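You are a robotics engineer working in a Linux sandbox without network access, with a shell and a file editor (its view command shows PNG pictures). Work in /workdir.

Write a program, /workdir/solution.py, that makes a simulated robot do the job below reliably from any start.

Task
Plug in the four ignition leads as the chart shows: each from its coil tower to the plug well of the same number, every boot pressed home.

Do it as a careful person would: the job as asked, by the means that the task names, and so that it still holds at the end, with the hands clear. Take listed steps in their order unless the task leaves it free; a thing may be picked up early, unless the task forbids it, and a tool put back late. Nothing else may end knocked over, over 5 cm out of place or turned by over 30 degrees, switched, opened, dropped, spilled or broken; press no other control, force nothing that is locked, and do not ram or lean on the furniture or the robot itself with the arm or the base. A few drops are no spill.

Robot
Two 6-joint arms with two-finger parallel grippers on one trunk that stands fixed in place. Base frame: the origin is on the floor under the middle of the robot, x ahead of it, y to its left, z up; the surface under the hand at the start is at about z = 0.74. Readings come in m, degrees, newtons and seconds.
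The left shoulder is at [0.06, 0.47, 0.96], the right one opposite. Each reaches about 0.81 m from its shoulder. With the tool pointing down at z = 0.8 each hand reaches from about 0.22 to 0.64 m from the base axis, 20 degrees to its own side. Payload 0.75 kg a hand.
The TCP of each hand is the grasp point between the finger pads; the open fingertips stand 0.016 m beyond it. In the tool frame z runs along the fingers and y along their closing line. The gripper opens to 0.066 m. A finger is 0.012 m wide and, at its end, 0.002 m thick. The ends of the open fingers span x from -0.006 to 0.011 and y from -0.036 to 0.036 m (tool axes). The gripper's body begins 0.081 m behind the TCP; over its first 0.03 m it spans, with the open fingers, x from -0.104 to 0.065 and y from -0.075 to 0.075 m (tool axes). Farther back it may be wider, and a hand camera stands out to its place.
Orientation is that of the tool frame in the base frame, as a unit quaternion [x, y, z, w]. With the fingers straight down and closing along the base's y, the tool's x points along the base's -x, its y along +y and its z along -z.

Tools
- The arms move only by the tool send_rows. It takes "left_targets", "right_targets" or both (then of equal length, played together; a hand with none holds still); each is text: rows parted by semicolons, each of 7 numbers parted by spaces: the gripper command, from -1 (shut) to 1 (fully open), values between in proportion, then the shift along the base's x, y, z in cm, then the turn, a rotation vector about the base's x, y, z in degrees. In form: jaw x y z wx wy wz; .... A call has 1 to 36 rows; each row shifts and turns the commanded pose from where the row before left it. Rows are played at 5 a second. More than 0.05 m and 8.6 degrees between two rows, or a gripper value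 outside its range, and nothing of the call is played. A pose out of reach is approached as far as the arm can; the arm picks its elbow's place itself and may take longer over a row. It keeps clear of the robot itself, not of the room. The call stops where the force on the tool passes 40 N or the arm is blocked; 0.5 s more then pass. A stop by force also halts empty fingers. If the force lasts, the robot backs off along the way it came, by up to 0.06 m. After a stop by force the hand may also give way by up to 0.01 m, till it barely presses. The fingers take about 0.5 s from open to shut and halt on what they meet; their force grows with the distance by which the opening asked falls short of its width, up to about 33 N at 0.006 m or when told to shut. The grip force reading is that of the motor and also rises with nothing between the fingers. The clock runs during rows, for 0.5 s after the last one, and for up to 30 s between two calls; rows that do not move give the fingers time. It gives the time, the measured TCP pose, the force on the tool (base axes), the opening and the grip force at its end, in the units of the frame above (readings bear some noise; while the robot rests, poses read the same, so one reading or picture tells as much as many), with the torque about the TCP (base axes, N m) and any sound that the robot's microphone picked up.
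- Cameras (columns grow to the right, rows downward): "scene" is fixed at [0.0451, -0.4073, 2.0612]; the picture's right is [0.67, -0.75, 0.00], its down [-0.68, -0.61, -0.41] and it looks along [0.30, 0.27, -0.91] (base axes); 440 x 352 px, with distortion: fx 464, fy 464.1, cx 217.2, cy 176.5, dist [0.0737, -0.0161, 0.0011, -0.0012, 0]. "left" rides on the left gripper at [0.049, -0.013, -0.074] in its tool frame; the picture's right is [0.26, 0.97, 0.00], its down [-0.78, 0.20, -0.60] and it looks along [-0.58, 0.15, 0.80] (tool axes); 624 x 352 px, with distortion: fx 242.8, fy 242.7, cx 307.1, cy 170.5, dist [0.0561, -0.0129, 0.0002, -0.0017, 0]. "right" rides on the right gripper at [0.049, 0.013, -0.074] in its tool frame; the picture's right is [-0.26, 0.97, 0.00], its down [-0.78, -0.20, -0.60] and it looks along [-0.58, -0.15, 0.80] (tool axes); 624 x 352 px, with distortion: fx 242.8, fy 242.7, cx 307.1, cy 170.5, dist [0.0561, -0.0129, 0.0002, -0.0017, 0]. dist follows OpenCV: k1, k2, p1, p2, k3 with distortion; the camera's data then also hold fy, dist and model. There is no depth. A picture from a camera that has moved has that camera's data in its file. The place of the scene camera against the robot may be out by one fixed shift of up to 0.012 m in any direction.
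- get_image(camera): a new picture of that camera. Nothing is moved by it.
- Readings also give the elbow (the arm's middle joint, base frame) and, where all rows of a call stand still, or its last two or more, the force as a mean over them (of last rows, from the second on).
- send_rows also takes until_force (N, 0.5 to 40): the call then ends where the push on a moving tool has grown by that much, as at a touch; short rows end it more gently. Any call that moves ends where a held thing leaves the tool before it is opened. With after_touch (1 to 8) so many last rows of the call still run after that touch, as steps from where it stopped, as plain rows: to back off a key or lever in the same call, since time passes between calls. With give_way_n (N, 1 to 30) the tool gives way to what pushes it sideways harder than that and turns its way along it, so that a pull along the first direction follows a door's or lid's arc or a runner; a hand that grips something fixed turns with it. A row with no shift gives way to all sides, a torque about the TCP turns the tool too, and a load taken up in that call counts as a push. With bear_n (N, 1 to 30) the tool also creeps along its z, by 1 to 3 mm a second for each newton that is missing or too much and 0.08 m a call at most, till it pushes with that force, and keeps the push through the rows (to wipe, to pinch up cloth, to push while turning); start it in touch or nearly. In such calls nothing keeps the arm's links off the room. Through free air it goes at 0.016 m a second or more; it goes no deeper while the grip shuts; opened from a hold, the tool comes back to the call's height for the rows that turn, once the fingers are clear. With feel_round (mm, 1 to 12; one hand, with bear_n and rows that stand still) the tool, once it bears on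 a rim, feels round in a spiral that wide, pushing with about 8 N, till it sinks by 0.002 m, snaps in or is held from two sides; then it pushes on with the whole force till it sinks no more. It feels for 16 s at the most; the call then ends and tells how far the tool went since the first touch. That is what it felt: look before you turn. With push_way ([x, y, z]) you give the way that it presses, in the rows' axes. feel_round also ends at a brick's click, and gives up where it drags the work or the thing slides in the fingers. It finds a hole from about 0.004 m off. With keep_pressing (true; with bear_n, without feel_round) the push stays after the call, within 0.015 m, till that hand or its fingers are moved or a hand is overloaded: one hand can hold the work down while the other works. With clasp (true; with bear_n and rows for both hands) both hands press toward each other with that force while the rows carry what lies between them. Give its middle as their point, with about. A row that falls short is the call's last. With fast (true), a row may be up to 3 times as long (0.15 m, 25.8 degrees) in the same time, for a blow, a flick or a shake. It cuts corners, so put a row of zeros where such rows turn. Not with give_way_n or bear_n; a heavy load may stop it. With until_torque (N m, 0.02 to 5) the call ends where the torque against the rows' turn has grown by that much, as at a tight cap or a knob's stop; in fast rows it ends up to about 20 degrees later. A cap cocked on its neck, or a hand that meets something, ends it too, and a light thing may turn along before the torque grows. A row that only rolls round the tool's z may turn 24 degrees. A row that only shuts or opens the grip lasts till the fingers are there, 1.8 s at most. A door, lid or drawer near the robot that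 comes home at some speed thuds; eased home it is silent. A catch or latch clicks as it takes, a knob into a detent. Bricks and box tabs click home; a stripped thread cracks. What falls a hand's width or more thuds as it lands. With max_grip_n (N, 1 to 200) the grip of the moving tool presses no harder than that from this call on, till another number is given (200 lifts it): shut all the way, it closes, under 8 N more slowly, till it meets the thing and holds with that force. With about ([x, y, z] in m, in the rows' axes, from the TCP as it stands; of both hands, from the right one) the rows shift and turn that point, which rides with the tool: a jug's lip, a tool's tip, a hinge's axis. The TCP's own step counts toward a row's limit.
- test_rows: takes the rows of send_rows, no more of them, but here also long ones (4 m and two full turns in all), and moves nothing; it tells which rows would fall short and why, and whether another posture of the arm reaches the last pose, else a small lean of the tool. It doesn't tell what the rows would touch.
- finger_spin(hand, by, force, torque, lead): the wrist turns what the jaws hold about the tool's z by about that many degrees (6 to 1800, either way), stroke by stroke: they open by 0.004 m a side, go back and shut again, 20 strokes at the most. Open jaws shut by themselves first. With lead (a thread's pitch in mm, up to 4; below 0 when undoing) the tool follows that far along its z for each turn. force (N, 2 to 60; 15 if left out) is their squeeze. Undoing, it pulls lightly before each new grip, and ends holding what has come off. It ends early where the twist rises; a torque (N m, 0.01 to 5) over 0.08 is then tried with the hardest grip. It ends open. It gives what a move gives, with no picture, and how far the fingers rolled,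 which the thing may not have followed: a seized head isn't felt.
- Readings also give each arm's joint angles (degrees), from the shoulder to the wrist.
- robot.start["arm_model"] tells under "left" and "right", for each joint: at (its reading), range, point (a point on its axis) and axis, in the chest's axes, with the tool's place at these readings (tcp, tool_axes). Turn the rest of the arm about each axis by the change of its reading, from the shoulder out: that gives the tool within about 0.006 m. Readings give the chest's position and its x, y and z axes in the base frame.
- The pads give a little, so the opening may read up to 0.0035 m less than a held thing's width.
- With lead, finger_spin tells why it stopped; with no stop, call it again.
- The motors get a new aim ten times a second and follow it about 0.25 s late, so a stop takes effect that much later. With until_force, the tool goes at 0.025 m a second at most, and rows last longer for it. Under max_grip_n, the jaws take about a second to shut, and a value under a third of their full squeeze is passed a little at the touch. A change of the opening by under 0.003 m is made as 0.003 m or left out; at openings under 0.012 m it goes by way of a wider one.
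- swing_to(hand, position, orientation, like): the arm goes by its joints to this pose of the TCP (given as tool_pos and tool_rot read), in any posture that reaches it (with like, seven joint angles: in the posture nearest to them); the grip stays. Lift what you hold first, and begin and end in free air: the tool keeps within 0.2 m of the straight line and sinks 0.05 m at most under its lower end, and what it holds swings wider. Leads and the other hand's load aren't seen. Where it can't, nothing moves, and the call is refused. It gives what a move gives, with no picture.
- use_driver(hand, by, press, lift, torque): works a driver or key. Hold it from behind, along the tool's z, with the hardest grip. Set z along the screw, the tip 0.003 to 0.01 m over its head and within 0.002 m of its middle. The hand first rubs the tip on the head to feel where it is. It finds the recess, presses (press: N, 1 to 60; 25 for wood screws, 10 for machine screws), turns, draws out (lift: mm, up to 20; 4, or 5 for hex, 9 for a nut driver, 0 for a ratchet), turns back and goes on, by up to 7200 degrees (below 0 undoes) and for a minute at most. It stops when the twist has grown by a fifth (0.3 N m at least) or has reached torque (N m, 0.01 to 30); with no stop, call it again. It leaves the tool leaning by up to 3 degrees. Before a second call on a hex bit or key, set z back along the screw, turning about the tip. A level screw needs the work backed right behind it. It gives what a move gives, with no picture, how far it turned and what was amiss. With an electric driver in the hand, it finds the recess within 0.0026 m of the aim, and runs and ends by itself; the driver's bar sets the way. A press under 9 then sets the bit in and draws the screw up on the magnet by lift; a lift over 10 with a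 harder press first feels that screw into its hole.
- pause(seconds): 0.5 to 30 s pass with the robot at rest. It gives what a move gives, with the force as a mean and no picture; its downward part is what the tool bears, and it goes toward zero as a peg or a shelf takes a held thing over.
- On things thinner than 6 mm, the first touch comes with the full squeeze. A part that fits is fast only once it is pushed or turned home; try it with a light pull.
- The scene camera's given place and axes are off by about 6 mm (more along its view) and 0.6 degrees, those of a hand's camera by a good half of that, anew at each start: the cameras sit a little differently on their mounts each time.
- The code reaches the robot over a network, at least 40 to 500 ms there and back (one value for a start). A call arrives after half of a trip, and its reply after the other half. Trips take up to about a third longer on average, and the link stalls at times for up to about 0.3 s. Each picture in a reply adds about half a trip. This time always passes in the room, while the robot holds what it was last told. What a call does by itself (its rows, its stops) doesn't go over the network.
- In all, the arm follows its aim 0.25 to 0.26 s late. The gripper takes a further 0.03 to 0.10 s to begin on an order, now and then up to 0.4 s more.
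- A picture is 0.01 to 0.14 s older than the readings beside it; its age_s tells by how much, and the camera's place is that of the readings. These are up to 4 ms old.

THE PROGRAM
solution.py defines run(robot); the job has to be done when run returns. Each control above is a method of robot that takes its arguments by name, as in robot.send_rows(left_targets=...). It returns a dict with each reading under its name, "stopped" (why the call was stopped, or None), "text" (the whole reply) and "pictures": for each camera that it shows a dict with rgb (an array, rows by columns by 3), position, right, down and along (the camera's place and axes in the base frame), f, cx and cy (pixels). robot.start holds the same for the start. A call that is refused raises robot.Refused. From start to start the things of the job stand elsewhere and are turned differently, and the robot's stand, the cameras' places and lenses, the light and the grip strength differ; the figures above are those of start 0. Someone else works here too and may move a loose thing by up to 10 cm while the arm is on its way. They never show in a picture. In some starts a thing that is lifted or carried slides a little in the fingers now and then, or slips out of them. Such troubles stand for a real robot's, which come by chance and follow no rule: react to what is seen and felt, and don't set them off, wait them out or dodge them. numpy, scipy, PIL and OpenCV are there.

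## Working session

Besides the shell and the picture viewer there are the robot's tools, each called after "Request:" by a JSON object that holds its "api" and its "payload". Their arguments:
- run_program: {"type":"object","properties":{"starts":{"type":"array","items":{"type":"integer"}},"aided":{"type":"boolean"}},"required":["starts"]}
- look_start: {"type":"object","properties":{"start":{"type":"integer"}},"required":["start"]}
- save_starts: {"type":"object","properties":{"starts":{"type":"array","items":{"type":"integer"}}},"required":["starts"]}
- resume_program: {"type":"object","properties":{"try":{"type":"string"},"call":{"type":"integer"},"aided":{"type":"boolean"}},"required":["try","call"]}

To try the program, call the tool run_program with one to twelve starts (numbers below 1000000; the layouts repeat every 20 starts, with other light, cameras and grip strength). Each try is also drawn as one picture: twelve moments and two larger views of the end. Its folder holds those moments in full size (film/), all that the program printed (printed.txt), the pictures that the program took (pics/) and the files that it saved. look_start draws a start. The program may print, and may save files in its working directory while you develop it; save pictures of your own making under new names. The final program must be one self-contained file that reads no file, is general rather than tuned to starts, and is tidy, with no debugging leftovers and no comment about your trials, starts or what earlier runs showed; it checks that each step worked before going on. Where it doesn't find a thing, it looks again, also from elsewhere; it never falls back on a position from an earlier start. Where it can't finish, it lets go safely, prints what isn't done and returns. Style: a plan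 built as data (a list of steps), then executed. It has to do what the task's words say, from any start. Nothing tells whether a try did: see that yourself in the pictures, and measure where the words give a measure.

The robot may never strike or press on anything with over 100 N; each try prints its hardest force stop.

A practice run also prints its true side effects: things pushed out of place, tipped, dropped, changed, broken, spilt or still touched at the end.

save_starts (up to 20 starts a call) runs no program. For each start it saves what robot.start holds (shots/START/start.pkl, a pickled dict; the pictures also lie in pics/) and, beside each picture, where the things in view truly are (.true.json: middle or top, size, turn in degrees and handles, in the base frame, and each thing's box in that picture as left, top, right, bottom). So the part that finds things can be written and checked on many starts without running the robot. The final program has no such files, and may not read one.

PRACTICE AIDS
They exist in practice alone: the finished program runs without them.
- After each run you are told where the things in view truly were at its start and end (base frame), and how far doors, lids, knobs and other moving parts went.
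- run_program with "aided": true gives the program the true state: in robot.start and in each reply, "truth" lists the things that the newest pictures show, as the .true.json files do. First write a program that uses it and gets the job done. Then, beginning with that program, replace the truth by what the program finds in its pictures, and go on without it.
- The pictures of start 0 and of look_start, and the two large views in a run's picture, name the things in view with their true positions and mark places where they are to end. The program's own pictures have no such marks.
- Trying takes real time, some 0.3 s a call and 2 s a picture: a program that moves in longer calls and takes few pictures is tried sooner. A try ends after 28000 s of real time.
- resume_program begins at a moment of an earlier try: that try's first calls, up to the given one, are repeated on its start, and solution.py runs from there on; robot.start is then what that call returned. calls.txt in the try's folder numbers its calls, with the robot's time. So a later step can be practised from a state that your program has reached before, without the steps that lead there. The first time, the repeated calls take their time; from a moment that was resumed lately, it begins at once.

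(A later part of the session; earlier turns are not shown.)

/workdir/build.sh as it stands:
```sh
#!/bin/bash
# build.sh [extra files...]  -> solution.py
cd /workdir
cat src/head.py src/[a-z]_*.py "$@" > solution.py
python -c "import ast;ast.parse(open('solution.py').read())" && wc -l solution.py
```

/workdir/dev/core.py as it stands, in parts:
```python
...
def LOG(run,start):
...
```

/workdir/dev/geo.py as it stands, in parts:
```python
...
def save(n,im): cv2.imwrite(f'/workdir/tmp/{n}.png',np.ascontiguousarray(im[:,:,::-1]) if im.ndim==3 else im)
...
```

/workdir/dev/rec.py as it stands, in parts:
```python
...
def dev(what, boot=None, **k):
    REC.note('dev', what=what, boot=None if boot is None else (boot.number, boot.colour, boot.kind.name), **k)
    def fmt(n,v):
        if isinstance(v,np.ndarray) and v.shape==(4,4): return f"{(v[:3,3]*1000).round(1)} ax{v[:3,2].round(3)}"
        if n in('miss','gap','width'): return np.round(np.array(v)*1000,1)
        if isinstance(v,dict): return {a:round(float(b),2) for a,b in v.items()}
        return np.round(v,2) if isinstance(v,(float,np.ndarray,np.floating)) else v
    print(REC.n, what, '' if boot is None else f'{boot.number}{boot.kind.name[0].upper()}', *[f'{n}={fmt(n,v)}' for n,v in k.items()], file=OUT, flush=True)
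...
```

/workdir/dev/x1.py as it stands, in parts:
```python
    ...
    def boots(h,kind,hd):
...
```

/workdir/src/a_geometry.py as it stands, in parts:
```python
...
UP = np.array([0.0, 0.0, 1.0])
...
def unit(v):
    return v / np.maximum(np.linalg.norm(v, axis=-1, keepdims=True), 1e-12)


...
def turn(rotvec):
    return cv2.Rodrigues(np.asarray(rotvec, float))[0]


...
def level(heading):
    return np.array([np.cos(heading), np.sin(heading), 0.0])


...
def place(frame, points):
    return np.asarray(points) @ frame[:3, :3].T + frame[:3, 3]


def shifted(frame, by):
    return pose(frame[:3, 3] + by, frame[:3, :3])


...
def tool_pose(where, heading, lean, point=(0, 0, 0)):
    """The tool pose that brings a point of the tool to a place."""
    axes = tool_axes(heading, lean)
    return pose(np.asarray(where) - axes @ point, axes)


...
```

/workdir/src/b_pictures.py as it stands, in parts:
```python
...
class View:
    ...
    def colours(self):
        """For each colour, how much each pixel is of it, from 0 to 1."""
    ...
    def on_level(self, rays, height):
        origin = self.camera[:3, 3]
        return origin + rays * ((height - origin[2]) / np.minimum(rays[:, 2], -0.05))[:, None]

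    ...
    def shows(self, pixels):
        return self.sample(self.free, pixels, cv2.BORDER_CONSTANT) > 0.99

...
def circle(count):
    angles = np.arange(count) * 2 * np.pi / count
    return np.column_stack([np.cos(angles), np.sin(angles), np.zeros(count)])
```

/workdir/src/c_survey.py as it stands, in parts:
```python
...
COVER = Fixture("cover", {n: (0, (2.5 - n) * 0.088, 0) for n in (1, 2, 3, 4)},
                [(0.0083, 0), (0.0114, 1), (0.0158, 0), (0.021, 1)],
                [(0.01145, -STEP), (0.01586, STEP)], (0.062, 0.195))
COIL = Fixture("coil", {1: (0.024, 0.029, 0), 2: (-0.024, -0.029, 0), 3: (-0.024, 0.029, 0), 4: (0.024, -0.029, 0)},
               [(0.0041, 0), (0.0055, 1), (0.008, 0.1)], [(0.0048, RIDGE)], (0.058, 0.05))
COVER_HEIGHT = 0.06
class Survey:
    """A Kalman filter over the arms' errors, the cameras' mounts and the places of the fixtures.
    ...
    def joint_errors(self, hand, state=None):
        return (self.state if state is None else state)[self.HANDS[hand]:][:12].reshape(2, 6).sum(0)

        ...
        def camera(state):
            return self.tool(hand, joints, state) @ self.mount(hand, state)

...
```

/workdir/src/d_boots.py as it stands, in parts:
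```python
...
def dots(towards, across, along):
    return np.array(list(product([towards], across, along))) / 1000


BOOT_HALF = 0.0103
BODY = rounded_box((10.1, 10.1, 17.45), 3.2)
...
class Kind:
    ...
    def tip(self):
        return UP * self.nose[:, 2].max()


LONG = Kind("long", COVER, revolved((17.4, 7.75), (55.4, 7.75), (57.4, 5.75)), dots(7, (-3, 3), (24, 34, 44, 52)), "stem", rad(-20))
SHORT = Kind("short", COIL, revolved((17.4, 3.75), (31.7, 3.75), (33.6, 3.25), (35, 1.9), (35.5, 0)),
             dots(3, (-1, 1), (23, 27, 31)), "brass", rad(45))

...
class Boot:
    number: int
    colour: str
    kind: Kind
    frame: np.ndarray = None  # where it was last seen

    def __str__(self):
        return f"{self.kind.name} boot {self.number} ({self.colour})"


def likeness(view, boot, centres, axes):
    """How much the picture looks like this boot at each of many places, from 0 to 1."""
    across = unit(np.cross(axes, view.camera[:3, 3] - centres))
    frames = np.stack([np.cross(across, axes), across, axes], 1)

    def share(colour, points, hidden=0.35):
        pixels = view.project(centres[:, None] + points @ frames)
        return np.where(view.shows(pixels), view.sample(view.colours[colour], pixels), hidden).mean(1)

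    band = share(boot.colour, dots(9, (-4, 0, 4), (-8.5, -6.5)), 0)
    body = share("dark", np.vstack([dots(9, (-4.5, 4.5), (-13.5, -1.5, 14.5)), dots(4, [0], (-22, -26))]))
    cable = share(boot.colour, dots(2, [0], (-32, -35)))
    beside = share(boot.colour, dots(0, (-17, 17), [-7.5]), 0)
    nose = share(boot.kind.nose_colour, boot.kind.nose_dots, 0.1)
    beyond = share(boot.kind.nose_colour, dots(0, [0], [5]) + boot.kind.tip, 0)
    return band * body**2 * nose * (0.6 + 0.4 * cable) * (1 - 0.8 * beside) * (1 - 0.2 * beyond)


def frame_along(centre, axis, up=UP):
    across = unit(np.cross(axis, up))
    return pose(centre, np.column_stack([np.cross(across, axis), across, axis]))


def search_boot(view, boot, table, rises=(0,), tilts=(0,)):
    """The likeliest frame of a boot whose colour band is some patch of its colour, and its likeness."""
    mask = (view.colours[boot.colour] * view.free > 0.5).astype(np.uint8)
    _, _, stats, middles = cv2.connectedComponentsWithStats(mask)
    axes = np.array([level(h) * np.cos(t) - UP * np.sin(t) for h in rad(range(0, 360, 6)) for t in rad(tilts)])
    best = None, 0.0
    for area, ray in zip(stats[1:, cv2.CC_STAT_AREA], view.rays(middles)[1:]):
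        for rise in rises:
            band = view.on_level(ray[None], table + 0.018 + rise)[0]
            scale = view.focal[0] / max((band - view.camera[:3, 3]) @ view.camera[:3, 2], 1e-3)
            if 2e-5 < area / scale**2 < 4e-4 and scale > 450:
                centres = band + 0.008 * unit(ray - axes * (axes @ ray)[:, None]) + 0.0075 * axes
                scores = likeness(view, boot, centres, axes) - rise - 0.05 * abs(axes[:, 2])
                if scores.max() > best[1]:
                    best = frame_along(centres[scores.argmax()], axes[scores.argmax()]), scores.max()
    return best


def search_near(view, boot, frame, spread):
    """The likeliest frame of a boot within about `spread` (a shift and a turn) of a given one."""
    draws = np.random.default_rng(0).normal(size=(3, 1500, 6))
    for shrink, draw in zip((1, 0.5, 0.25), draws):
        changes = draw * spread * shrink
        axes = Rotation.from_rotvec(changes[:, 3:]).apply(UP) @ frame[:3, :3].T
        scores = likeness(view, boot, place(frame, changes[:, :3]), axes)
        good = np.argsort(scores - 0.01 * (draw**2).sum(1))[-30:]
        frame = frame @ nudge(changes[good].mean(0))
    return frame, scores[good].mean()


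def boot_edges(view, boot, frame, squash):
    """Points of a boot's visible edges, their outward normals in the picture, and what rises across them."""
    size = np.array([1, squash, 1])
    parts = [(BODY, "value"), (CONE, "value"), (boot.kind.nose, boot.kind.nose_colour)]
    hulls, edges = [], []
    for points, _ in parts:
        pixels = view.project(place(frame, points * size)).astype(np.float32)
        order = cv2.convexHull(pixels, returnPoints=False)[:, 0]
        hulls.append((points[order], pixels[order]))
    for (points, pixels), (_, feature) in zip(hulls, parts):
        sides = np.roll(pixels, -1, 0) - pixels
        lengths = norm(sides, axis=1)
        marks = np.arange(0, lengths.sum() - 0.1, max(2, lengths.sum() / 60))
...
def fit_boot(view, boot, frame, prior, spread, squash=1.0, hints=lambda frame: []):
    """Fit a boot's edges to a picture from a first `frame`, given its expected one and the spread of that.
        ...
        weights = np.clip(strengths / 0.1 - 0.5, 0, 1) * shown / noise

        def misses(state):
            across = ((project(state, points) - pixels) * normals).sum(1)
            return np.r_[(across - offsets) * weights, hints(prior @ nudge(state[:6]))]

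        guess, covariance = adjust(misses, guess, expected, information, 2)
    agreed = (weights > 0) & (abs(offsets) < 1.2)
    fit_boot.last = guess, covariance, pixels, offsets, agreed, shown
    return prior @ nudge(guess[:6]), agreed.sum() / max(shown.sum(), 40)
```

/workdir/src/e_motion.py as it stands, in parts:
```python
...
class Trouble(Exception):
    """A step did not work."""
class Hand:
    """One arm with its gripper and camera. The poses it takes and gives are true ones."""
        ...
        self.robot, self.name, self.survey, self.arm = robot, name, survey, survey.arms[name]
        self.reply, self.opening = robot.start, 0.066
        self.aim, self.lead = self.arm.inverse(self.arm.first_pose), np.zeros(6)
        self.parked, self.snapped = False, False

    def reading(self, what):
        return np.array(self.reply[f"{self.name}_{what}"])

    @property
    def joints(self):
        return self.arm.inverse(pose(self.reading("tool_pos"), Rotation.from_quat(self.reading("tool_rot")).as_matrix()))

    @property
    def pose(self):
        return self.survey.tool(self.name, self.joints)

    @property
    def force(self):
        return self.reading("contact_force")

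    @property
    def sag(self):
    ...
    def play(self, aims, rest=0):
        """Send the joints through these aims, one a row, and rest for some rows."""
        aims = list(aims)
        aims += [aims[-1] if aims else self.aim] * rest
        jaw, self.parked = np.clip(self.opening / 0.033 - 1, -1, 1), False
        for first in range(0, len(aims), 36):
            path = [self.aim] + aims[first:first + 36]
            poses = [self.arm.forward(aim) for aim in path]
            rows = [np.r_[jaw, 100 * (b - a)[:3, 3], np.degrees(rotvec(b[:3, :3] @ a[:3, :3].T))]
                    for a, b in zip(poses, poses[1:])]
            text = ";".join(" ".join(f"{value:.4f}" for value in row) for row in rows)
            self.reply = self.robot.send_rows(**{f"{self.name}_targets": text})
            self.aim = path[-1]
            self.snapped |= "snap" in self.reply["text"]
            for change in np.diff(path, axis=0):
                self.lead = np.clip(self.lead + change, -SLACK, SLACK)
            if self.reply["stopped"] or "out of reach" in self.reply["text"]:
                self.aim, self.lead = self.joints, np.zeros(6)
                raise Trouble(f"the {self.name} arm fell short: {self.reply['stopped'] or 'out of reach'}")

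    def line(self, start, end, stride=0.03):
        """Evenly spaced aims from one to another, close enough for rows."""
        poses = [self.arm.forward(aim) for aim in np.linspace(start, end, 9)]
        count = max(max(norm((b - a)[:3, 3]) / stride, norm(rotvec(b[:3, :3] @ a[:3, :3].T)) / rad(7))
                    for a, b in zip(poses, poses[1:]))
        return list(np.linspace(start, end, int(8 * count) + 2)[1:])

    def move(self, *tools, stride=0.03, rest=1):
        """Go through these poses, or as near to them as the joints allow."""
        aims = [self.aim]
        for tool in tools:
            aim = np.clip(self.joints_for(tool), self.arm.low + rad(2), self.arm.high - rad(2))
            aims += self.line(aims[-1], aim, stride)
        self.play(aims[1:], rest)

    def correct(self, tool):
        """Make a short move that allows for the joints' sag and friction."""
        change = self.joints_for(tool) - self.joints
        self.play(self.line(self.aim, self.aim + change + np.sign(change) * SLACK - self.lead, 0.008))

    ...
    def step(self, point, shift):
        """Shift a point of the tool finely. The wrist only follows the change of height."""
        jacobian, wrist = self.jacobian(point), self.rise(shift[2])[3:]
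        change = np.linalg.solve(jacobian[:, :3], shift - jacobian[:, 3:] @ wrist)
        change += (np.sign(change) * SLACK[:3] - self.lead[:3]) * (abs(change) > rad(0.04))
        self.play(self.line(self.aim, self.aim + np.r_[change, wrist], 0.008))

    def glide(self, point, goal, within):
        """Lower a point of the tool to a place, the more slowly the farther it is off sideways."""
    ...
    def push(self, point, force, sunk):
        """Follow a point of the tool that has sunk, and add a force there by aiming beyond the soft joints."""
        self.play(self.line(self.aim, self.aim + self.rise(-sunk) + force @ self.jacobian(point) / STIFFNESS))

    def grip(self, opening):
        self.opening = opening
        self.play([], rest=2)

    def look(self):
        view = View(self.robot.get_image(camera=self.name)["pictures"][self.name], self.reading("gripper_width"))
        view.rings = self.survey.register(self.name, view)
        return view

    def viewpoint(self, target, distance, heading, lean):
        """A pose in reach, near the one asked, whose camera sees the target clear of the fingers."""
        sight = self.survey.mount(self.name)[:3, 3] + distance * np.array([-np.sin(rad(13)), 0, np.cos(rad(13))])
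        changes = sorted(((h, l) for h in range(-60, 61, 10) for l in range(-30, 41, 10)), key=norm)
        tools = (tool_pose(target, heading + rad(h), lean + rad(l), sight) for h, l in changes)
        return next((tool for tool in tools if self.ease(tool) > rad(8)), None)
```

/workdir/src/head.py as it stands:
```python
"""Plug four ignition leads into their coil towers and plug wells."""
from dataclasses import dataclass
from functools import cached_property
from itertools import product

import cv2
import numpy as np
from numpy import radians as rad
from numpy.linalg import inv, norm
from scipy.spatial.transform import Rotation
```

View /workdir/tmp/a.png

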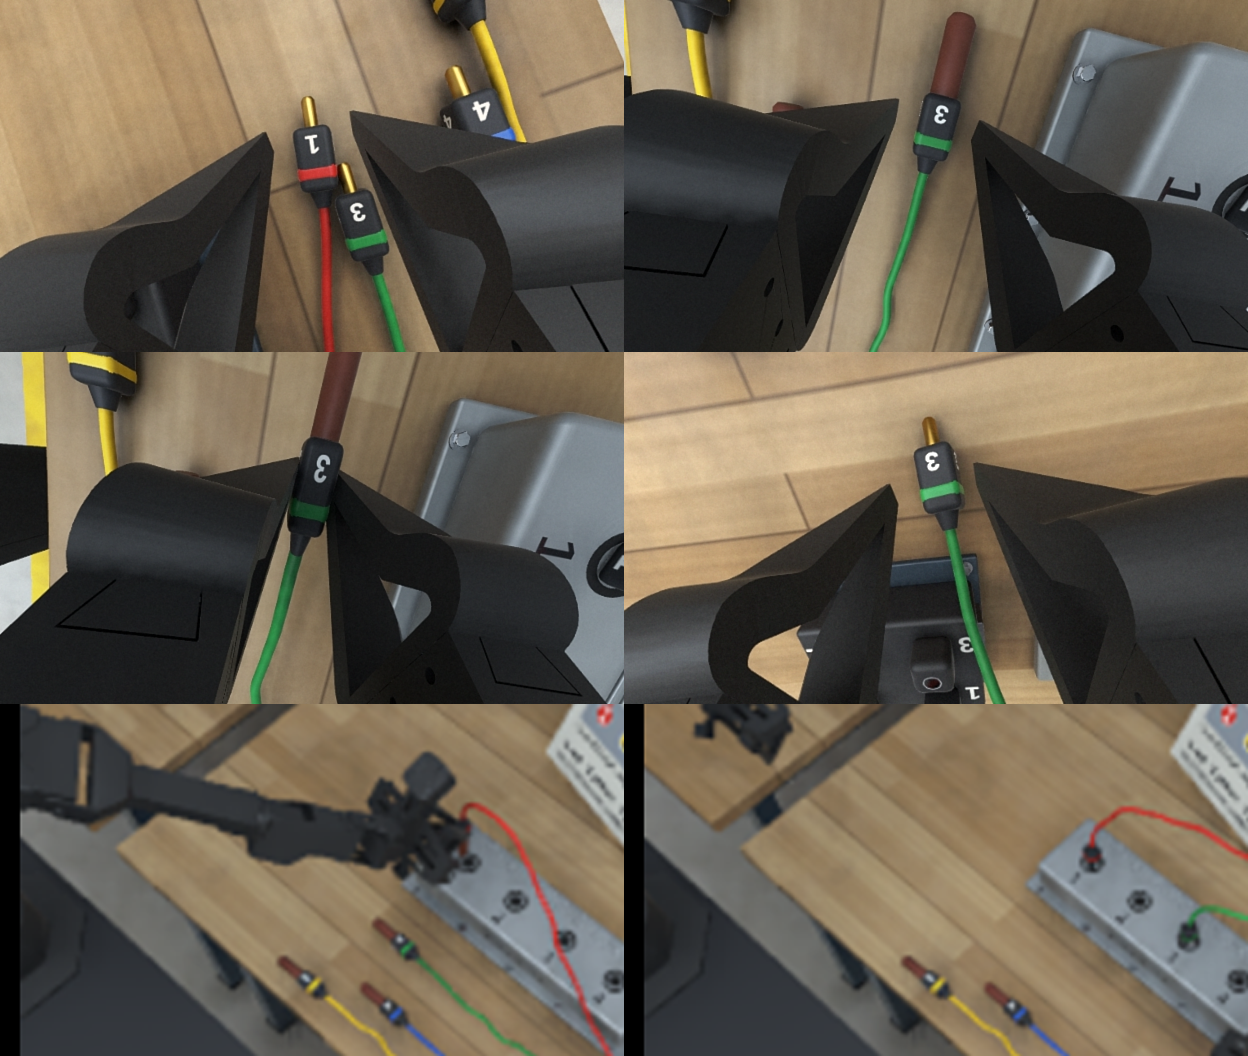

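```bash
cd /workdir && python - <<'E'
def sub(f,a,b):
    s=open(f).read(); assert a in s,(f,a); open(f,'w').write(s.replace(a,b))
def between(f,a,b,new):
    s=open(f).read();i=s.index(a);j=s.index(b,i) if b else len(s);open(f,'w').write(s[:i]+new+s[j:])
f='src/c_survey.py'
sub(f,"(0.062, 0.195))","(0.052, 0.19))");sub(f,"(0.058, 0.05))","(0.042, 0.046))")
f='src/d_boots.py'
sub(f,"    frame: np.ndarray = None  # where it was last seen\n","    frame: np.ndarray = None  # where it was last seen or left\n    entered: bool = False  # it stands in its socket\n    seated: bool = False\n")
sub(f,'''        return UP * self.nose[:, 2].max()
''','''        return UP * self.nose[:, 2].max()

    def height(self, frame):
        """How far a boot's middle is over its lowest point."""
        return -(np.vstack([BODY, self.nose]) @ frame[2, :3]).min()
''')
sub(f,'''    nose = share(boot.kind.nose_colour, boot.kind.nose_dots, 0.1)
    beyond = share(boot.kind.nose_colour, dots(0, [0], [5]) + boot.kind.tip, 0)
    return band * body**2 * nose * (0.6 + 0.4 * cable) * (1 - 0.8 * beside) * (1 - 0.2 * beyond)
''','''    nose = share(boot.kind.nose_colour, boot.kind.nose_dots, 0.1)
    nose *= 1 - 0.2 * share(boot.kind.nose_colour, dots(0, [0], [5]) + boot.kind.tip, 0)
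    return band * body**2 * (0.6 + 0.4 * cable) * (1 - 0.8 * beside) * (1 if boot.entered else nose)
''')
between(f,"def search_boot(","def search_near(",'''def search_boot(view, boot, floor, rises=(0, 0.008, 0.02), dips=(0, 15, 30, 45, 60)):
    """The likeliest frame of a boot whose colour band is some patch of its colour, and its likeness.

    The boot is tried at several rises over a floor, with its tip dipping by several angles.
    """
    mask = (view.colours[boot.colour] * view.free > 0.5).astype(np.uint8)
    _, _, stats, middles = cv2.connectedComponentsWithStats(mask)
    headings = circle(60)
    best = None, 0.0
    for dip, rise in product(rad(dips), rises):
        axes = headings * np.cos(dip) - UP * np.sin(dip)
        height = floor + rise + boot.kind.height(frame_along(0 * UP, axes[0])) + 0.0075 * np.sin(dip) + 0.008 * np.cos(dip)
        rays = view.rays(middles)
        bands = view.on_level(rays, height)
        scales = view.focal[0] / np.maximum((bands - view.camera[:3, 3]) @ view.camera[:3, 2], 1e-3)
        areas = stats[:, cv2.CC_STAT_AREA] / scales**2
        for k in np.flatnonzero((areas > 2e-5) & (areas < 4e-4) & (scales > 450)):
            centres = bands[k] + 0.008 * unit(rays[k] - axes * (axes @ rays[k])[:, None]) + 0.0075 * axes
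            scores = likeness(view, boot, centres, axes) * (1 - 2 * rise - 0.05 * dip)
            if scores.max() > best[1]:
                best = frame_along(centres[scores.argmax()], axes[scores.argmax()]), scores.max()
    return best


''')
sub(f,'''(boot.kind.nose, boot.kind.nose_colour)]
''','''(boot.kind.nose, boot.kind.nose_colour)][:2 if boot.entered else 3]
''')
sub(f,"    fit_boot.last = guess, covariance, pixels, offsets, agreed, shown\n","    fit_boot.last = guess, covariance, pixels, offsets, agreed, shown  # DEV\n")
f='src/e_motion.py'
sub(f,'''            self.reply = self.robot.send_rows(**{f"{self.name}_targets": text})
''','''            try:
                self.reply = self.robot.send_rows(**{f"{self.name}_targets": text})
            except self.robot.Refused as refusal:
                raise Trouble(f"a move was refused: {refusal}") from refusal
''')
sub(f,'''    @property
    def sag(self):''','''    @property
    def holding(self):
        return self.opening == 0 and 0.008 < self.reading("gripper_width") < 0.023

    @property
    def sag(self):''')
E
cat > src/f_job.py <<'E'

# ---------------------------------------------------------------- grips and room

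GRIP_POINT = np.array([0.0025, 0, 0.0075])  # where a held boot's middle sits in the tool
GRIP_ANGLES = rad([52, 46, 60, 68, 76])  # between the fingers and a held boot, the handiest first
OPEN = 0.034
SEATED = 0.019  # height of a seated boot's middle over its socket
GRIPPER = np.vstack(  # points on the open fingers, the body, and the two blocks that stand out from it
    [list(product([-0.002 - 0.035 * t, 0.007 + 0.03 * t], np.linspace(-1, 1, 5) * (OPEN / 2 + 0.002 + 0.056 * t),
                  [0.016 - 0.097 * t])) for t in np.linspace(0, 1, 7)]
    + [list(product([-0.04, 0, 0.04], np.linspace(-0.075, 0.075, 5), [-0.081, -0.11, -0.14]))]
    + [list(product([-0.104, -0.07, 0.065], [-0.03, 0, 0.03], [-0.081, -0.11]))])


def held_at(angle, point=GRIP_POINT):
    """The frame in the tool of a boot that is held at an angle to the fingers."""
    return pose(point, turn([0, angle, 0]))


def grasp_pose(frame, angle, roll=0.0):
    """The tool pose that takes a boot by its sides, rolled about the boot from straight above."""
    axis = frame[:3, 2] * [1, 1, 0] + UP * min(frame[2, 2], 0)
    return frame_along(frame[:3, 3], unit(axis + [1e-4, 0, 0])) @ pose(axes=turn(UP * roll)) @ inv(held_at(angle))


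def upright(held, heading, middle):
    """The tool pose that holds a boot tip down with its middle at a place."""
    down = -held[:3, 2]
    ahead = unit(UP - down * down[2])
    axes = turn(UP * heading) @ np.array([ahead, np.cross(down, ahead), down])
    return pose(middle - axes @ held[:3, 3], axes)


def box_distance(points, middle, half_size):
    """The least distance of points from an upright box; below zero inside it."""
    beyond = abs(points - middle) - half_size
    return (norm(np.maximum(beyond, 0), axis=1) + np.minimum(beyond.max(1), 0)).min()


# ---------------------------------------------------------------- the job

COLOURS = {1: "red", 2: "yellow", 3: "green", 4: "blue"}
PARKING = {"left": tool_pose([0.33, 0.44, 1.02], 0, 0), "right": tool_pose([0.33, -0.47, 1.02], 0, 0)}
TRAVEL_HEIGHT = 0.22  # over the table, clear of plugged boots and their cables
FEELING = [0 * UP] * 2 + list(0.0016 * circle(5)) + list(0.003 * circle(8))  # where a tip is tried, round its aim


class Job:
    """What is known of the leads, and the steps that the plan is made of."""

    def __init__(self, robot):
        self.survey = Survey(robot.start)
        self.hands = {name: Hand(robot, name, self.survey) for name in PARKING}
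        self.boots = {(n, kind.name): Boot(n, colour, kind) for n, colour in COLOURS.items() for kind in (LONG, SHORT)}

    def socket(self, boot):
        return self.survey.socket(boot.kind.fixture, boot.number)

    # -- getting about

    def raised(self, tool, height=TRAVEL_HEIGHT):
        return shifted(tool, UP * max(self.survey.table + height - tool[2, 3], 0))

    def travel(self, hand, *tools):
        hand.move(self.raised(hand.pose), self.raised(tools[0]), *tools, stride=0.04)

    def park(self, name):
        hand = self.hands[name]
        if not hand.parked:
            hand.opening = OPEN
            self.travel(hand, PARKING[name])
            hand.parked = True

    def use(self, name):
        """A hand that is free to work, with the other one out of its way."""
        self.park("left" if name == "right" else "right")
        self.hands[name].opening = OPEN
        return self.hands[name]

    def room(self, tool, boot):
        """How well the gripper keeps off the table, the fixtures and the other plugged boots; 1 is enough."""
        points = place(tool, GRIPPER)
        rooms = [1, (points[:, 2].min() - self.survey.table + 0.004) / 0.003]
        for fixture in (COVER, COIL):
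            rooms.append(box_distance(points, self.survey.frame(fixture)[:3, 3] - UP / 10, [*fixture.half_size, 0.1]) / 0.006)
        for other in self.boots.values():
            if other.entered and other is not boot:
                rooms.append(box_distance(points, other.frame[:3, 3], [0.011, 0.011, 0.036]) / 0.012)
        return min(rooms)

    # -- finding things

    def view_of(self, name, target, distance, heading, lean):
        """A picture of a place from about this heading and lean (degrees), if the hand gets there."""
        tool = self.hands[name].viewpoint(target, distance, rad(heading), rad(lean))
        if tool is None:
            return None
        hand = self.use(name)
        try:
            self.travel(hand, tool)
        except Trouble:
            return None
        return hand.look()

    def calibrate(self, name):
        survey = self.survey
        wells = lambda *numbers: np.mean([survey.socket(COVER, n) for n in numbers], 0)
        if name == "left":
            for y in (0.08, 0, 0.16):
                self.view_of(name, [0.55, y, 0.8], 0.34, -10, 20)
                if COVER in survey.found:
                    break
            else:
                raise Trouble("no cover")
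            for numbers, *view in (((1, 2), 0.2, -70, 25), ((1, 2), 0.17, 25, 10), ((2,), 0.15, 0, 45), ((2, 3), 0.22, -30, 0)):
                self.view_of(name, wells(*numbers), *view)
        else:
            coil = lambda: survey.frame(COIL)[:3, 3]
            self.view_of(name, coil() + [0, 0.04, 0], 0.25, 15, 15)
            self.view_of(name, wells(4), 0.16, 0, 35)
            self.view_of(name, coil(), 0.16, -40, 10)
            self.view_of(name, coil(), 0.16, 70, 30)
        dev("calibrated", None, state=survey.state[36:] * 1000, joints=np.degrees(survey.joint_errors(name)))

    def lookouts(self, boot):
        """Places to look at for a boot, each with a heading and a lean, the likeliest first."""
        middle, side = self.survey.frame(COVER)[:3, 3] * [1, 1, 0], 1 if boot.kind is LONG else -1
        likely = middle + ([-0.17, 0.15, 0] if boot.kind is LONG else [-0.13, -0.33, 0])
        if boot.frame is not None:
            yield boot.frame[:3, 3] * [1, 1, 0], -20 * side, 0
        places = [middle + [x, y, 0] for x in (-0.28, -0.17, -0.07, 0.03) for y in (-0.45, -0.2, 0.05, 0.3)]
        yield from [(likely, 0, 5), (likely, -70 * side, -10), (likely, 50 * side, 10)]
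        for heading in (0, -60, 60):
            yield from ((spot, heading, 5) for spot in sorted(places, key=lambda spot: norm(spot - likely)))

    def find(self, boot):
        """Look over the table till a loose boot shows."""
        for spot, heading, lean in self.lookouts(boot):
            name = "left" if spot[1] > 0.05 else "right"
            view = self.view_of(name, spot + UP * self.survey.table, 0.29, heading, lean)
            frame, score = self.search(view, boot) if view else (None, 0)
            dev("find", boot, score=score, spot=spot, frame=frame)
            if score > 0.2:
                boot.frame = frame
                return
        raise Trouble(f"the {boot} is nowhere to be seen")

    def search(self, view, boot):
        """The likeliest frame of a boot on the table or on a fixture, and its likeness."""
        found = [search_boot(view, boot, self.survey.table)]
        for fixture in (COVER, COIL):
            top = self.survey.frame(fixture)[:3, 3]
            frame, score = search_boot(view, boot, top[2], (-0.02, 0))
            if score and box_distance(frame[None, :3, 3], top, [*fixture.half_size, 0.1]) < 0.015:
                found.append((frame, 0.9 * score))
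        return max(found, key=lambda item: item[1])

    def measure(self, hand, boot):
        """Fit the frame of a loose boot to a picture from where the hand is."""
        view = hand.look()
        frame, score = self.search(view, boot)
        if score < 0.15:
            raise Trouble(f"the {boot} is not where it was")

        def resting(frame):
            return [(frame[2, 3] - boot.kind.height(frame) - self.survey.table) / 0.0015]

        starts = [frame @ pose(axes=turn(UP * roll)) for roll in rad([0, -30, 30])]
        fits = [fit_boot(view, boot, start, start, np.r_[[0.008] * 3, rad([15, 15, 20])], hints=resting) for start in starts]
        boot.frame, quality = max(fits, key=lambda item: item[1])
        dev("measure", boot, score=score, quality=quality, frame=boot.frame, rest=resting(boot.frame)[0] * 1.5)
        if quality < 0.45:
            raise Trouble(f"the {boot} does not show clearly")

    def measure_held(self, hand, boot, held):
        """The frame in the tool of a held boot, from a picture and from where it was."""
        if not hand.holding:
            raise Trouble(f"the {boot} is not in the fingers")
        view = hand.look()
        squash = min((hand.reading("gripper_width") + 0.0012) / (2 * BOOT_HALF), 1)
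        frame, score = search_near(view, boot, view.tool @ held, np.r_[0.002, 0.0005, 0.004, rad([2, 7, 0])])
        frame, quality = fit_boot(view, boot, frame, view.tool @ held, np.r_[0.003, 0.0005, 0.005, rad([2, 10, 1])], squash)
        held = inv(view.tool) @ frame
        dev("held", boot, score=score, quality=quality, held=held, rings=len(view.rings))
        if quality < 0.5 or (abs(place(inv(held), GRIP_POINT)) > [0.008, 0.003, 0.009]).any():
            raise Trouble(f"the {boot} is not held as it should be")
        return held

    def measure_gap(self, view, boot):
        """How far a boot that was left in its socket is from home, or None if it does not show there."""
        heights = np.arange(-0.003, boot.kind.tip[2] - SEATED, 0.001)
        seat = self.socket(boot) + UP * SEATED
        scores = likeness(view, boot, seat + np.outer(heights, UP), np.outer(heights * 0 - 1, UP))
        start = pose(seat + UP * heights[scores.argmax()], boot.frame[:3, :3])
        frame, quality = fit_boot(view, boot, start, start, np.r_[0.0006, 0.0006, 0.003, rad([1.5, 1.5, 15])])
        dev("gap", boot, score=scores.max(), quality=quality, gap=frame[2, 3] - seat[2])
        return frame[2, 3] - seat[2] if scores.max() > 0.2 and quality > 0.3 else None

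    # -- choosing how to hold a boot

    def plug_heading(self, hand, boot, held):
        """The heading from which a hand best plugs a boot in, and how good that is."""
        def merit(heading):
            low, high = (upright(held, heading, self.socket(boot) + UP * height) for height in (SEATED, 0.08))
            ease = min(hand.ease(low), hand.ease(high)) / rad(15)
            return min(ease, self.room(low, boot)) - 0.1 * abs(heading - boot.kind.heading)

        return max(((merit(heading), heading) for heading in rad(range(-100, 101, 5))))[::-1]

    def grasp_roll(self, hand, boot, angle):
        """The roll about a loose boot at which a hand best takes it, and how good that is."""
        def merit(roll):
            tool = grasp_pose(boot.frame, angle, roll)
            ease = min(hand.ease(tool), hand.ease(shifted(tool, UP * 0.03))) / rad(12)
            return min(ease, self.room(tool, boot)) - 0.6 * abs(roll) * norm(boot.frame[:2, 2])

        return max(((merit(roll), roll) for roll in rad(range(-165, 181, 15))))[::-1]

    def choose_grasp(self, boot):
        """The hand, the grip's angle and the roll with which a boot is best picked up and plugged in."""
        options = []
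        for hand, angle in product(self.hands.values(), GRIP_ANGLES):
            roll, merit = self.grasp_roll(hand, boot, angle)
            merit = min(merit, self.plug_heading(hand, boot, held_at(angle))[1])
            options.append((merit - 0.7 * abs(angle - GRIP_ANGLES[0]), hand.name, angle, roll))
        merit, name, angle, roll = max(options)
        dev("grasp", boot, hand=name, angle=np.degrees(angle), roll=np.degrees(roll), merit=merit)
        return self.use(name), angle, roll

    # -- handling a boot

    def pick_up(self, hand, boot, angle, roll):
        """Take a loose boot and lift it. Gives its frame in the tool."""
        self.travel(hand, shifted(grasp_pose(boot.frame, angle, roll), UP * 0.09))
        self.measure(hand, boot)
        hand.move(shifted(grasp_pose(boot.frame, angle, roll), UP * 0.042), stride=0.02)
        self.measure(hand, boot)
        tool, middle = grasp_pose(boot.frame, angle, roll), boot.frame[:3, 3]
        hand.correct(shifted(tool, UP * 0.032))
        hand.glide(GRIP_POINT, middle + UP * 0.02, 0.0015)
        hand.opening = 0.006 + np.ptp(place(inv(tool) @ boot.frame, BODY)[:, 1])
        for _ in range(7):
            miss = middle - place(hand.pose, GRIP_POINT)
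            if miss[2] > -0.001 or hand.force[2] > 8:
                break
            hand.step(GRIP_POINT, np.r_[0.7 * miss[:2], max(miss[2], -0.006)])
        hand.grip(0)
        dev("gripped", boot, miss=miss, width=hand.reading("gripper_width"), force=hand.force)
        if not hand.holding:
            raise Trouble(f"the fingers missed the {boot}")
        held = held_at(angle, place(inv(hand.pose), middle) * [1, 0, 1])
        hand.move(shifted(hand.pose, UP * 0.07), stride=0.02)
        return self.measure_held(hand, boot, held)

    def carry(self, hand, boot, held):
        """Bring a held boot over its socket, tip down. Gives its frame in the tool."""
        heading, merit = self.plug_heading(hand, boot, held)
        dev("carry", boot, heading=np.degrees(heading), merit=merit)
        over = self.socket(boot) + boot.kind.tip
        hover = upright(held, heading, over + UP * 0.028)
        hand.move(self.raised(hand.pose, 0.15), shifted(hover, UP * 0.03 - 0.05 * level(heading)), hover, stride=0.025)
        held = self.measure_held(hand, boot, held)
        hand.correct(upright(held, heading, over + UP * 0.018))
        return held

    def insert(self, hand, boot, held):
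        """Lower a held boot into its socket and press it home. If it lands on the rim, try beside that."""
        for offset in FEELING:
            hand.glide(place(held, boot.kind.tip), self.socket(boot) + offset + UP * 0.008, 0.002)
            held = self.measure_held(hand, boot, held)
            tip, mouth = place(held, boot.kind.tip), self.socket(boot) + offset
            hand.glide(tip, mouth + UP * 0.001, 0.0008)
            self.press(hand, boot, tip, mouth)
            if boot.entered:
                boot.frame = hand.pose @ held
                return
            hand.step(tip, UP * 0.012)
        raise Trouble(f"the {boot} did not find its socket")

    def press(self, hand, boot, tip, mouth):
        """Press a held boot straight down: lightly till its tip is in the socket's mouth, then till it snaps."""
        sag, sunk, hand.snapped = hand.sag, 0.003, False
        for _ in range(45):
            miss, force = mouth - place(hand.pose, tip), hand.force
            boot.entered = miss[2] > 0.0042
            dev("press", boot, miss=miss, force=force, snapped=hand.snapped)
            if hand.snapped or force[2] > 15 and not boot.entered:
                break
            if norm(force) > 35:
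                with suppress(Trouble):
                    hand.push(tip, -12 * UP, 0)
                dev("shove", boot, miss=mouth - place(hand.pose, tip), force=hand.force, snapped=hand.snapped)
                break
            if sunk > 0.0015 and force[2] < 6:
                hand.step(tip, np.r_[0.7 * miss[:2], -0.005 if boot.entered else -0.003])
            else:
                sideways = 0.4 * force[:2] + (0 if boot.entered else 1000 * miss[:2])
                hand.push(tip, np.r_[sideways, -2.5 * (sunk < 0.002)], sunk)
            sunk = (mouth - place(hand.pose, tip) - miss)[2]
        boot.seated = hand.snapped
        hand.play(hand.line(hand.aim, hand.joints + sag))

    def let_go(self, hand):
        hand.grip(OPEN)
        tool = hand.pose
        hand.move(shifted(tool, -0.05 * tool[:3, 2] + UP * 0.01), stride=0.015)

    def plug(self, number, kind):
        boot = self.boots[number, kind]
        self.find(boot)
        hand, angle, roll = self.choose_grasp(boot)
        held = self.pick_up(hand, boot, angle, roll)
        self.insert(hand, boot, self.carry(hand, boot, held))
        self.survey.filled.add((boot.kind.fixture, number))
        self.let_go(hand)
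        self.measure_gap(hand.look(), boot)
        dev("done", boot, seated=boot.seated)


PLAN = [("calibrate", "left"), ("calibrate", "right")] + [
    ("plug", n, kind) for n in (1, 3, 4, 2) for kind in ("long", "short")
] + [("park", "left"), ("park", "right")]


def run(robot):
    job = Job(robot)
    for step, *arguments in PLAN:
        getattr(job, step)(*arguments)
E
sed -i 's/^from dataclasses import dataclass/from contextlib import suppress\nfrom dataclasses import dataclass/' src/head.py
cat > dev/show.py <<'E'
import sys,re,glob
# compact view of dev.txt: press lines condensed
for d in sys.argv[1:]:
  d,_,only=d.partition(':')
  for dd in sorted(glob.glob(f'/workdir/runs/{int(d):03d}_start{only or "*"}')):
    print('==',dd.split('/')[-1]);pr=[]
    for l in open(dd+'/dev.txt'):
        l=re.sub(r'\s+',' ',l.strip()).replace('[ ','[').replace(' ]',']');w=l.split(' ')
        if len(w)>1 and w[1]=='press':
            v=[float(x) for x in re.findall(r'-?\d+\.\d*',l)];pr.append(f'{v[2]:.0f}:{v[5]:.0f}'+('!' if 'True' in l else ''));last=v;continue
        if pr: print('   press',' '.join(pr),'| miss',last[:2],'F',last[3:5]);pr=[]
        if len(w)>1 and w[1]=='held' and float(re.search(r'quality=([\d.]+)',l)[1])>.85: continue
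        print(re.sub(r'(\.\d{3})\d+',r'\1',l)[:150])
E
./build.sh dev/rec.py
```

```text
1167 solution.py
```

Request:
{"api": "run_program", "payload": {"starts": [0], "aided": true}}

```text
start 0: the program ran to its end; ended at 366 s after 279 calls; force stops 0; side effects: il lead coil is still touched; picture: runs/015_start0/film.png
truly, at the start (base frame, m): red ignition lead middle [0.449, -0.093, 0.744]; red long boot middle [0.447, 0.248, 0.75], turned -91.0 degrees; red short boot middle [0.45, -0.422, 0.75], turned 91.0 degrees; yellow ignition lead middle [0.317, -0.123, 0.744]; yellow long boot middle [0.304, 0.197, 0.75], turned -84.0 degrees; yellow short boot middle [0.33, -0.432, 0.75], turned -134.0 degrees; green ignition lead middle [0.425, -0.096, 0.745]; green long boot middle [0.43, 0.145, 0.75], turned -92.0 degrees; green short boot middle [0.42, -0.325, 0.75], turned -101.0 degrees; blue ignition lead middle [0.349, -0.139, 0.745]; blue long boot middle [0.35, 0.087, 0.75], turned -93.0 degrees; blue short boot middle [0.347, -0.353, 0.75], turned 83.0 degrees
truly, at the end (base frame, m): red ignition lead middle [0.592, -0.07, 0.96]; red long boot middle [0.565, 0.135, 0.805], turned -16.0 degrees; red short boot middle [0.589, -0.275, 0.821], turned -135.0 degrees; yellow ignition lead middle [0.317, -0.123, 0.744]; yellow long boot middle [0.304, 0.198, 0.75], turned -83.0 degrees; yellow short boot middle [0.33, -0.433, 0.75], turned 95.0 degrees; green ignition lead middle [0.568, -0.16, 0.93]; green long boot middle [0.565, -0.041, 0.805], turned -30.0 degrees; green short boot middle [0.541, -0.275, 0.821], turned 174.0 degrees; blue ignition lead middle [0.578, -0.225, 0.948]; blue long boot middle [0.565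, -0.129, 0.805], turned -21.0 degrees; blue short boot middle [0.584, -0.334, 0.866], turned 172.0 degrees; lead chart middle [0.853, -0.021, 0.873], turned -104.0 degrees
File "solution.py", line 1165, in run
    try: _run(REC)
         ~~~~^^^^^
  File "solution.py", line 1128, in run
    getattr(job, step)(*arguments)
    ~~~~~~~~~~~~~~~~~~^^^^^^^^^^^^
  File "solution.py", line 1113, in plug
    self.insert(hand, boot, self.carry(hand, boot, held))
                            ~~~~~~~~~~^^^^^^^^^^^^^^^^^^
  File "solution.py", line 1062, in carry
    held = self.measure_held(hand, boot, held)
  File "solution.py", line 978, in measure_held
    raise Trouble(f"the {boot} is not in the fingers")
<run_path>.Trouble: the short boot 4 (blue) is not in the fingers
```

```bash
cd /workdir && python dev/show.py 15; python - <<'E'
import sys;sys.path.insert(0,'dev')
from core import *
log=LOG(15,0)
r=[r for k,a,r in log if r][-1];print(r['text'][:900])
f2=sorted(glob.glob('runs/015_start0/film/*'));print(f2)
save('a',cv2.imread('runs/015_start0/film.png')[600:,:,::-1])
E
```

```text
== 015_start0
11 calibrated state=[572.33 5.43 801.18 6.28 0. -1.64 572.33 -299.57 806.18 0. 0. 0.] joints=[0.14 0.1 0.01 -1.1 -1.9 -0.67]
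20 calibrated state=[575.31 9.11 801.6 10.99 0. -1.67 578.65 -297.66 805.94 9.67 1.82 1.18] joints=[-0.67 0.08 -0.22 3.41 -3.97 1.45]
23 find 1L score=0.4 spot=[0.41 0.16 0.] frame=[453.1 237.5 752.6] ax[-0.105 0.995 0.]
23 grasp 1L hand=left angle=68.0 roll=0.0 merit=0.72
25 measure 1L score=1.0 quality=0.94 frame=[455.4 238.2 752.2] ax[-0.022 1. -0.004] rest=-0.73
27 measure 1L score=1.0 quality=0.95 frame=[455.1 238.3 752.] ax[-0.013 1. -0.008] rest=0.13
36 gripped 1L miss=[1.8 -1.9 2.3] width=12.9 force=[-3. 3.2 1.6]
38 carry 1L heading=-15.0 merit=0.99
   press -0:3 2:7 2:7 3:11 3:16 | miss [-0.4, -0.2] F [-5.8, 4.1]
   press 2:-4 0:2 2:5 2:7 7:3 15:6 19:7 22:10 24:13 26:12 28:11 31:12 34:13 37:13 40:16! | miss [-0.4, -0.4] F [-2.1, 1.8]
81 gap 1L score=1.0 quality=0.99 gap=-0.8
81 done 1L seated=True
84 find 1S score=0.49 spot=[0.45 -0.32 0.] frame=[467.7 -302.9 752.2] ax[-0. -1. 0.]
84 grasp 1S hand=right angle=52.0 roll=0.0 merit=1.0
86 measure 1S score=0.55 quality=0.91 frame=[467.8 -303.3 752.4] ax[-0.093 -0.996 -0.003] rest=0.7
88 measure 1S score=0.65 quality=0.93 frame=[467.9 -303.4 751.6] ax[-0.09 -0.996 -0.009] rest=-0.15
97 gripped 1S miss=[0.3 -0.4 -0.3] width=12.9 force=[-5.9 -3.4 3.9]
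99 carry 1S heading=45.0 merit=1.0
   press -2:2 2:3 4:4 6:10 9:6 11:16 12:18 13:20 13:18 13:26 17:22! | miss [1.0, 1.0] F [4.5, 2.0]
120 gap 1S score=1.0 quality=0.92 gap=-1.1
120 done 1S seated=True
123 find 3L score=0.96 spot=[0.41 0.16 0.] frame=[435.1 135.2 752.6] ax[0. 1. 0.]
123 grasp 3L hand=left angle=68.0 roll=0.0 merit=0.54
125 measure 3L score=1.0 quality=0.94 frame=[436.1 135.6 752.5] ax[-0.024 1. -0.013] rest=0.15
127 measure 3L score=1.0 quality=0.94 frame=[436.2 135.4 752.3] ax[-0.024 1. -0.009] rest=0.18
136 gripped 3L miss=[0.5 -0.7 1.1] width=12.9 force=[-1. 1.4 3.3]
138 carry 3L heading=-30.0 merit=0.72
   press 1:-3 2:3 2:9 10:6 14:7 16:12 22:10 22:15 22:19 22:21 23:22 31:18 34:25 39:24! | miss [3.1, -2.1] F [0.3, 0.9]
165 gap 3L score=0.980 quality=0.97 gap=-0.9
165 done 3L seated=True
168 find 3S score=0.92 spot=[0.45 -0.32 0.] frame=[457.7 -249.7 755.5] ax[-0.961 -0.101 -0.259]
168 grasp 3S hand=right angle=76.0 roll=0.0 merit=0.69
170 measure 3S score=0.91 quality=0.89 frame=[458.2 -250.9 760.6] ax[-0.864 -0.063 -0.499] rest=-0.82
172 measure 3S score=0.96 quality=0.9 frame=[458.2 -250.8 760.2] ax[-0.857 -0.066 -0.511] rest=-1.57
183 gripped 3S miss=[2.1 1.8 2.8] width=12.9 force=[0.5 1.6 3.8]
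185 carry 3S heading=-5.0 merit=0.91
   press -2:2 1:4 4:4 4:9 7:5 12:7 14:15 15:17 18:17! | miss [0.2, 0.6] F [-4.3, -1.8]
205 gap 3S score=1.0 quality=0.89 gap=-2.4
205 done 3S seated=True
208 find 4L score=0.0 spot=[0.41 0.16 0.] frame=None
210 find 4L score=0.0 spot=[0.41 0.16 0.] frame=None
212 find 4L score=0.0 spot=[0.41 0.16 0.] frame=None
214 find 4L score=1.0 spot=[0.41 0.06 0.] frame=[359.4 76.3 751.9] ax[0. 1. 0.]
214 grasp 4L hand=right angle=52.0 roll=0.0 merit=1.0
217 measure 4L score=1.0 quality=0.93 frame=[358.8 76.2 750.3] ax[-0.002 1. -0.018] rest=-1.76
219 measure 4L score=1.0 quality=0.91 frame=[358.9 76.2 749.2] ax[-0. 1. -0.003] rest=-2.72
228 gripped 4L miss=[-1.2 0.9 -0.5] width=12.9 force=[-2.2 -2.9 2.5]
230 carry 4L heading=-20.0 merit=1.0
   press 1:-3 2:3 4:4 10:2 14:3 15:7 17:9 20:9 22:10 22:13 23:13 23:17 24:19 34:15 39:18! | miss [1.4, 0.2] F [2.6, 3.2]
258 gap 4L score=1.0 quality=0.94 gap=-2.4
258 done 4L seated=True
260 find 4S score=0.7 spot=[0.45 -0.32 0.] frame=[411.2 -344.7 761.4] ax[-0.824 -0.268 -0.5]
260 grasp 4S hand=right angle=52.0 roll=0.0 merit=1.0
262 measure 4S score=0.75 quality=0.91 frame=[412.2 -344.7 763.6] ax[-0.751 -0.295 -0.591] rest=-0.47
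264 measure 4S score=0.91 quality=0.94 frame=[412. -345. 763.2] ax[-0.755 -0.297 -0.585] rest=-0.45
276 gripped 4S miss=[0.5 -0.2 0.3] width=18.4 force=[1.8 -0.7 4.1]
278 held 4S score=1.0 quality=0.76 held=[1.9 0.2 7.3] ax[0.791 -0.003 0.612] rings=2
278 carry 4S heading=45.0 merit=1.0
Traceback (most recent call last):
File "solution.py", line 1165, in run
try: _run(REC)
~~~~^^^^^
File "solution.py", line 1128, in run
getattr(job, step)(*arguments)
~~~~~~~~~~~~~~~~~~^^^^^^^^^^^^
File "solution.py", line 1113, in plug
self.insert(hand, boot, self.carry(hand, boot, held))
~~~~~~~~~~^^^^^^^^^^^^^^^^^^
File "solution.py", line 1062, in carry
held = self.measure_held(hand, boot, held)
File "solution.py", line 978, in measure_held
raise Trouble(f"the {boot} is not in the fingers")
<run_path>.Trouble: the short boot 4 (blue) is not in the fingers

t: 365.5
left_tool_pos: [0.326, 0.4342, 1.023]
left_tool_rot: [-0.005, 1.0, -0.014, -0.017]
left_contact_force: [5.3, -0.9, 0.9]
left_ft_torque: [0.07, -0.12, 0.03]
left_gripper_width: 0.0338
left_grasp_force: 0.0
left_joint angles: [6.3, -15.4, 0.0, 113.5, 1.8, 83.7, 6.7]
left_elbow: [0.0378, 0.4723, 1.265]
right_tool_pos: [0.5793, -0.3168, 0.8733]
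right_tool_rot: [-0.395, 0.81, 0.194, 0.387]
right_contact_force: [-5.5, -0.9, 2.2]
right_ft_torque: [0.05, 0.07, 0.18]
right_gripper_width: 0.025
right_grasp_force: 33.1
right_joint angles: [4.0, 29.0, 0.0, 101.5, 76.6, 37.0, -108.1]
right_elbow: [0.257, -0.4559, 1.1932]
right joints allow a turn about the tool's z of: [280.0, -60.0]
chest position: [-0.0001, 0.0001, 0.96]
chest axes: [[1.0, 0.0, 0.0], [0.0, 1.0, 0.0], [0.0, 0.0, 1.0]]
['runs/015_start0/film/00_0s.png', 'runs/015_start0/film/01_21s.png', 'runs/015_start0/film/02_48s.png', 'runs/015_start0/film/03_64s.png', 'runs/015_start0/film/04_90s.png', 'runs/015_start0/film/05_107s.png', 'runs/015_start0/film/06_144s.png', 'runs/015_start0/film/07_175s.png', 'runs/015_start0/film/08_218s.png', 'runs/015_start0/film/09_255s.png', 'runs/015_start0/film/10_318s.png', 'runs/015_start0/film/11_366s.png']
```

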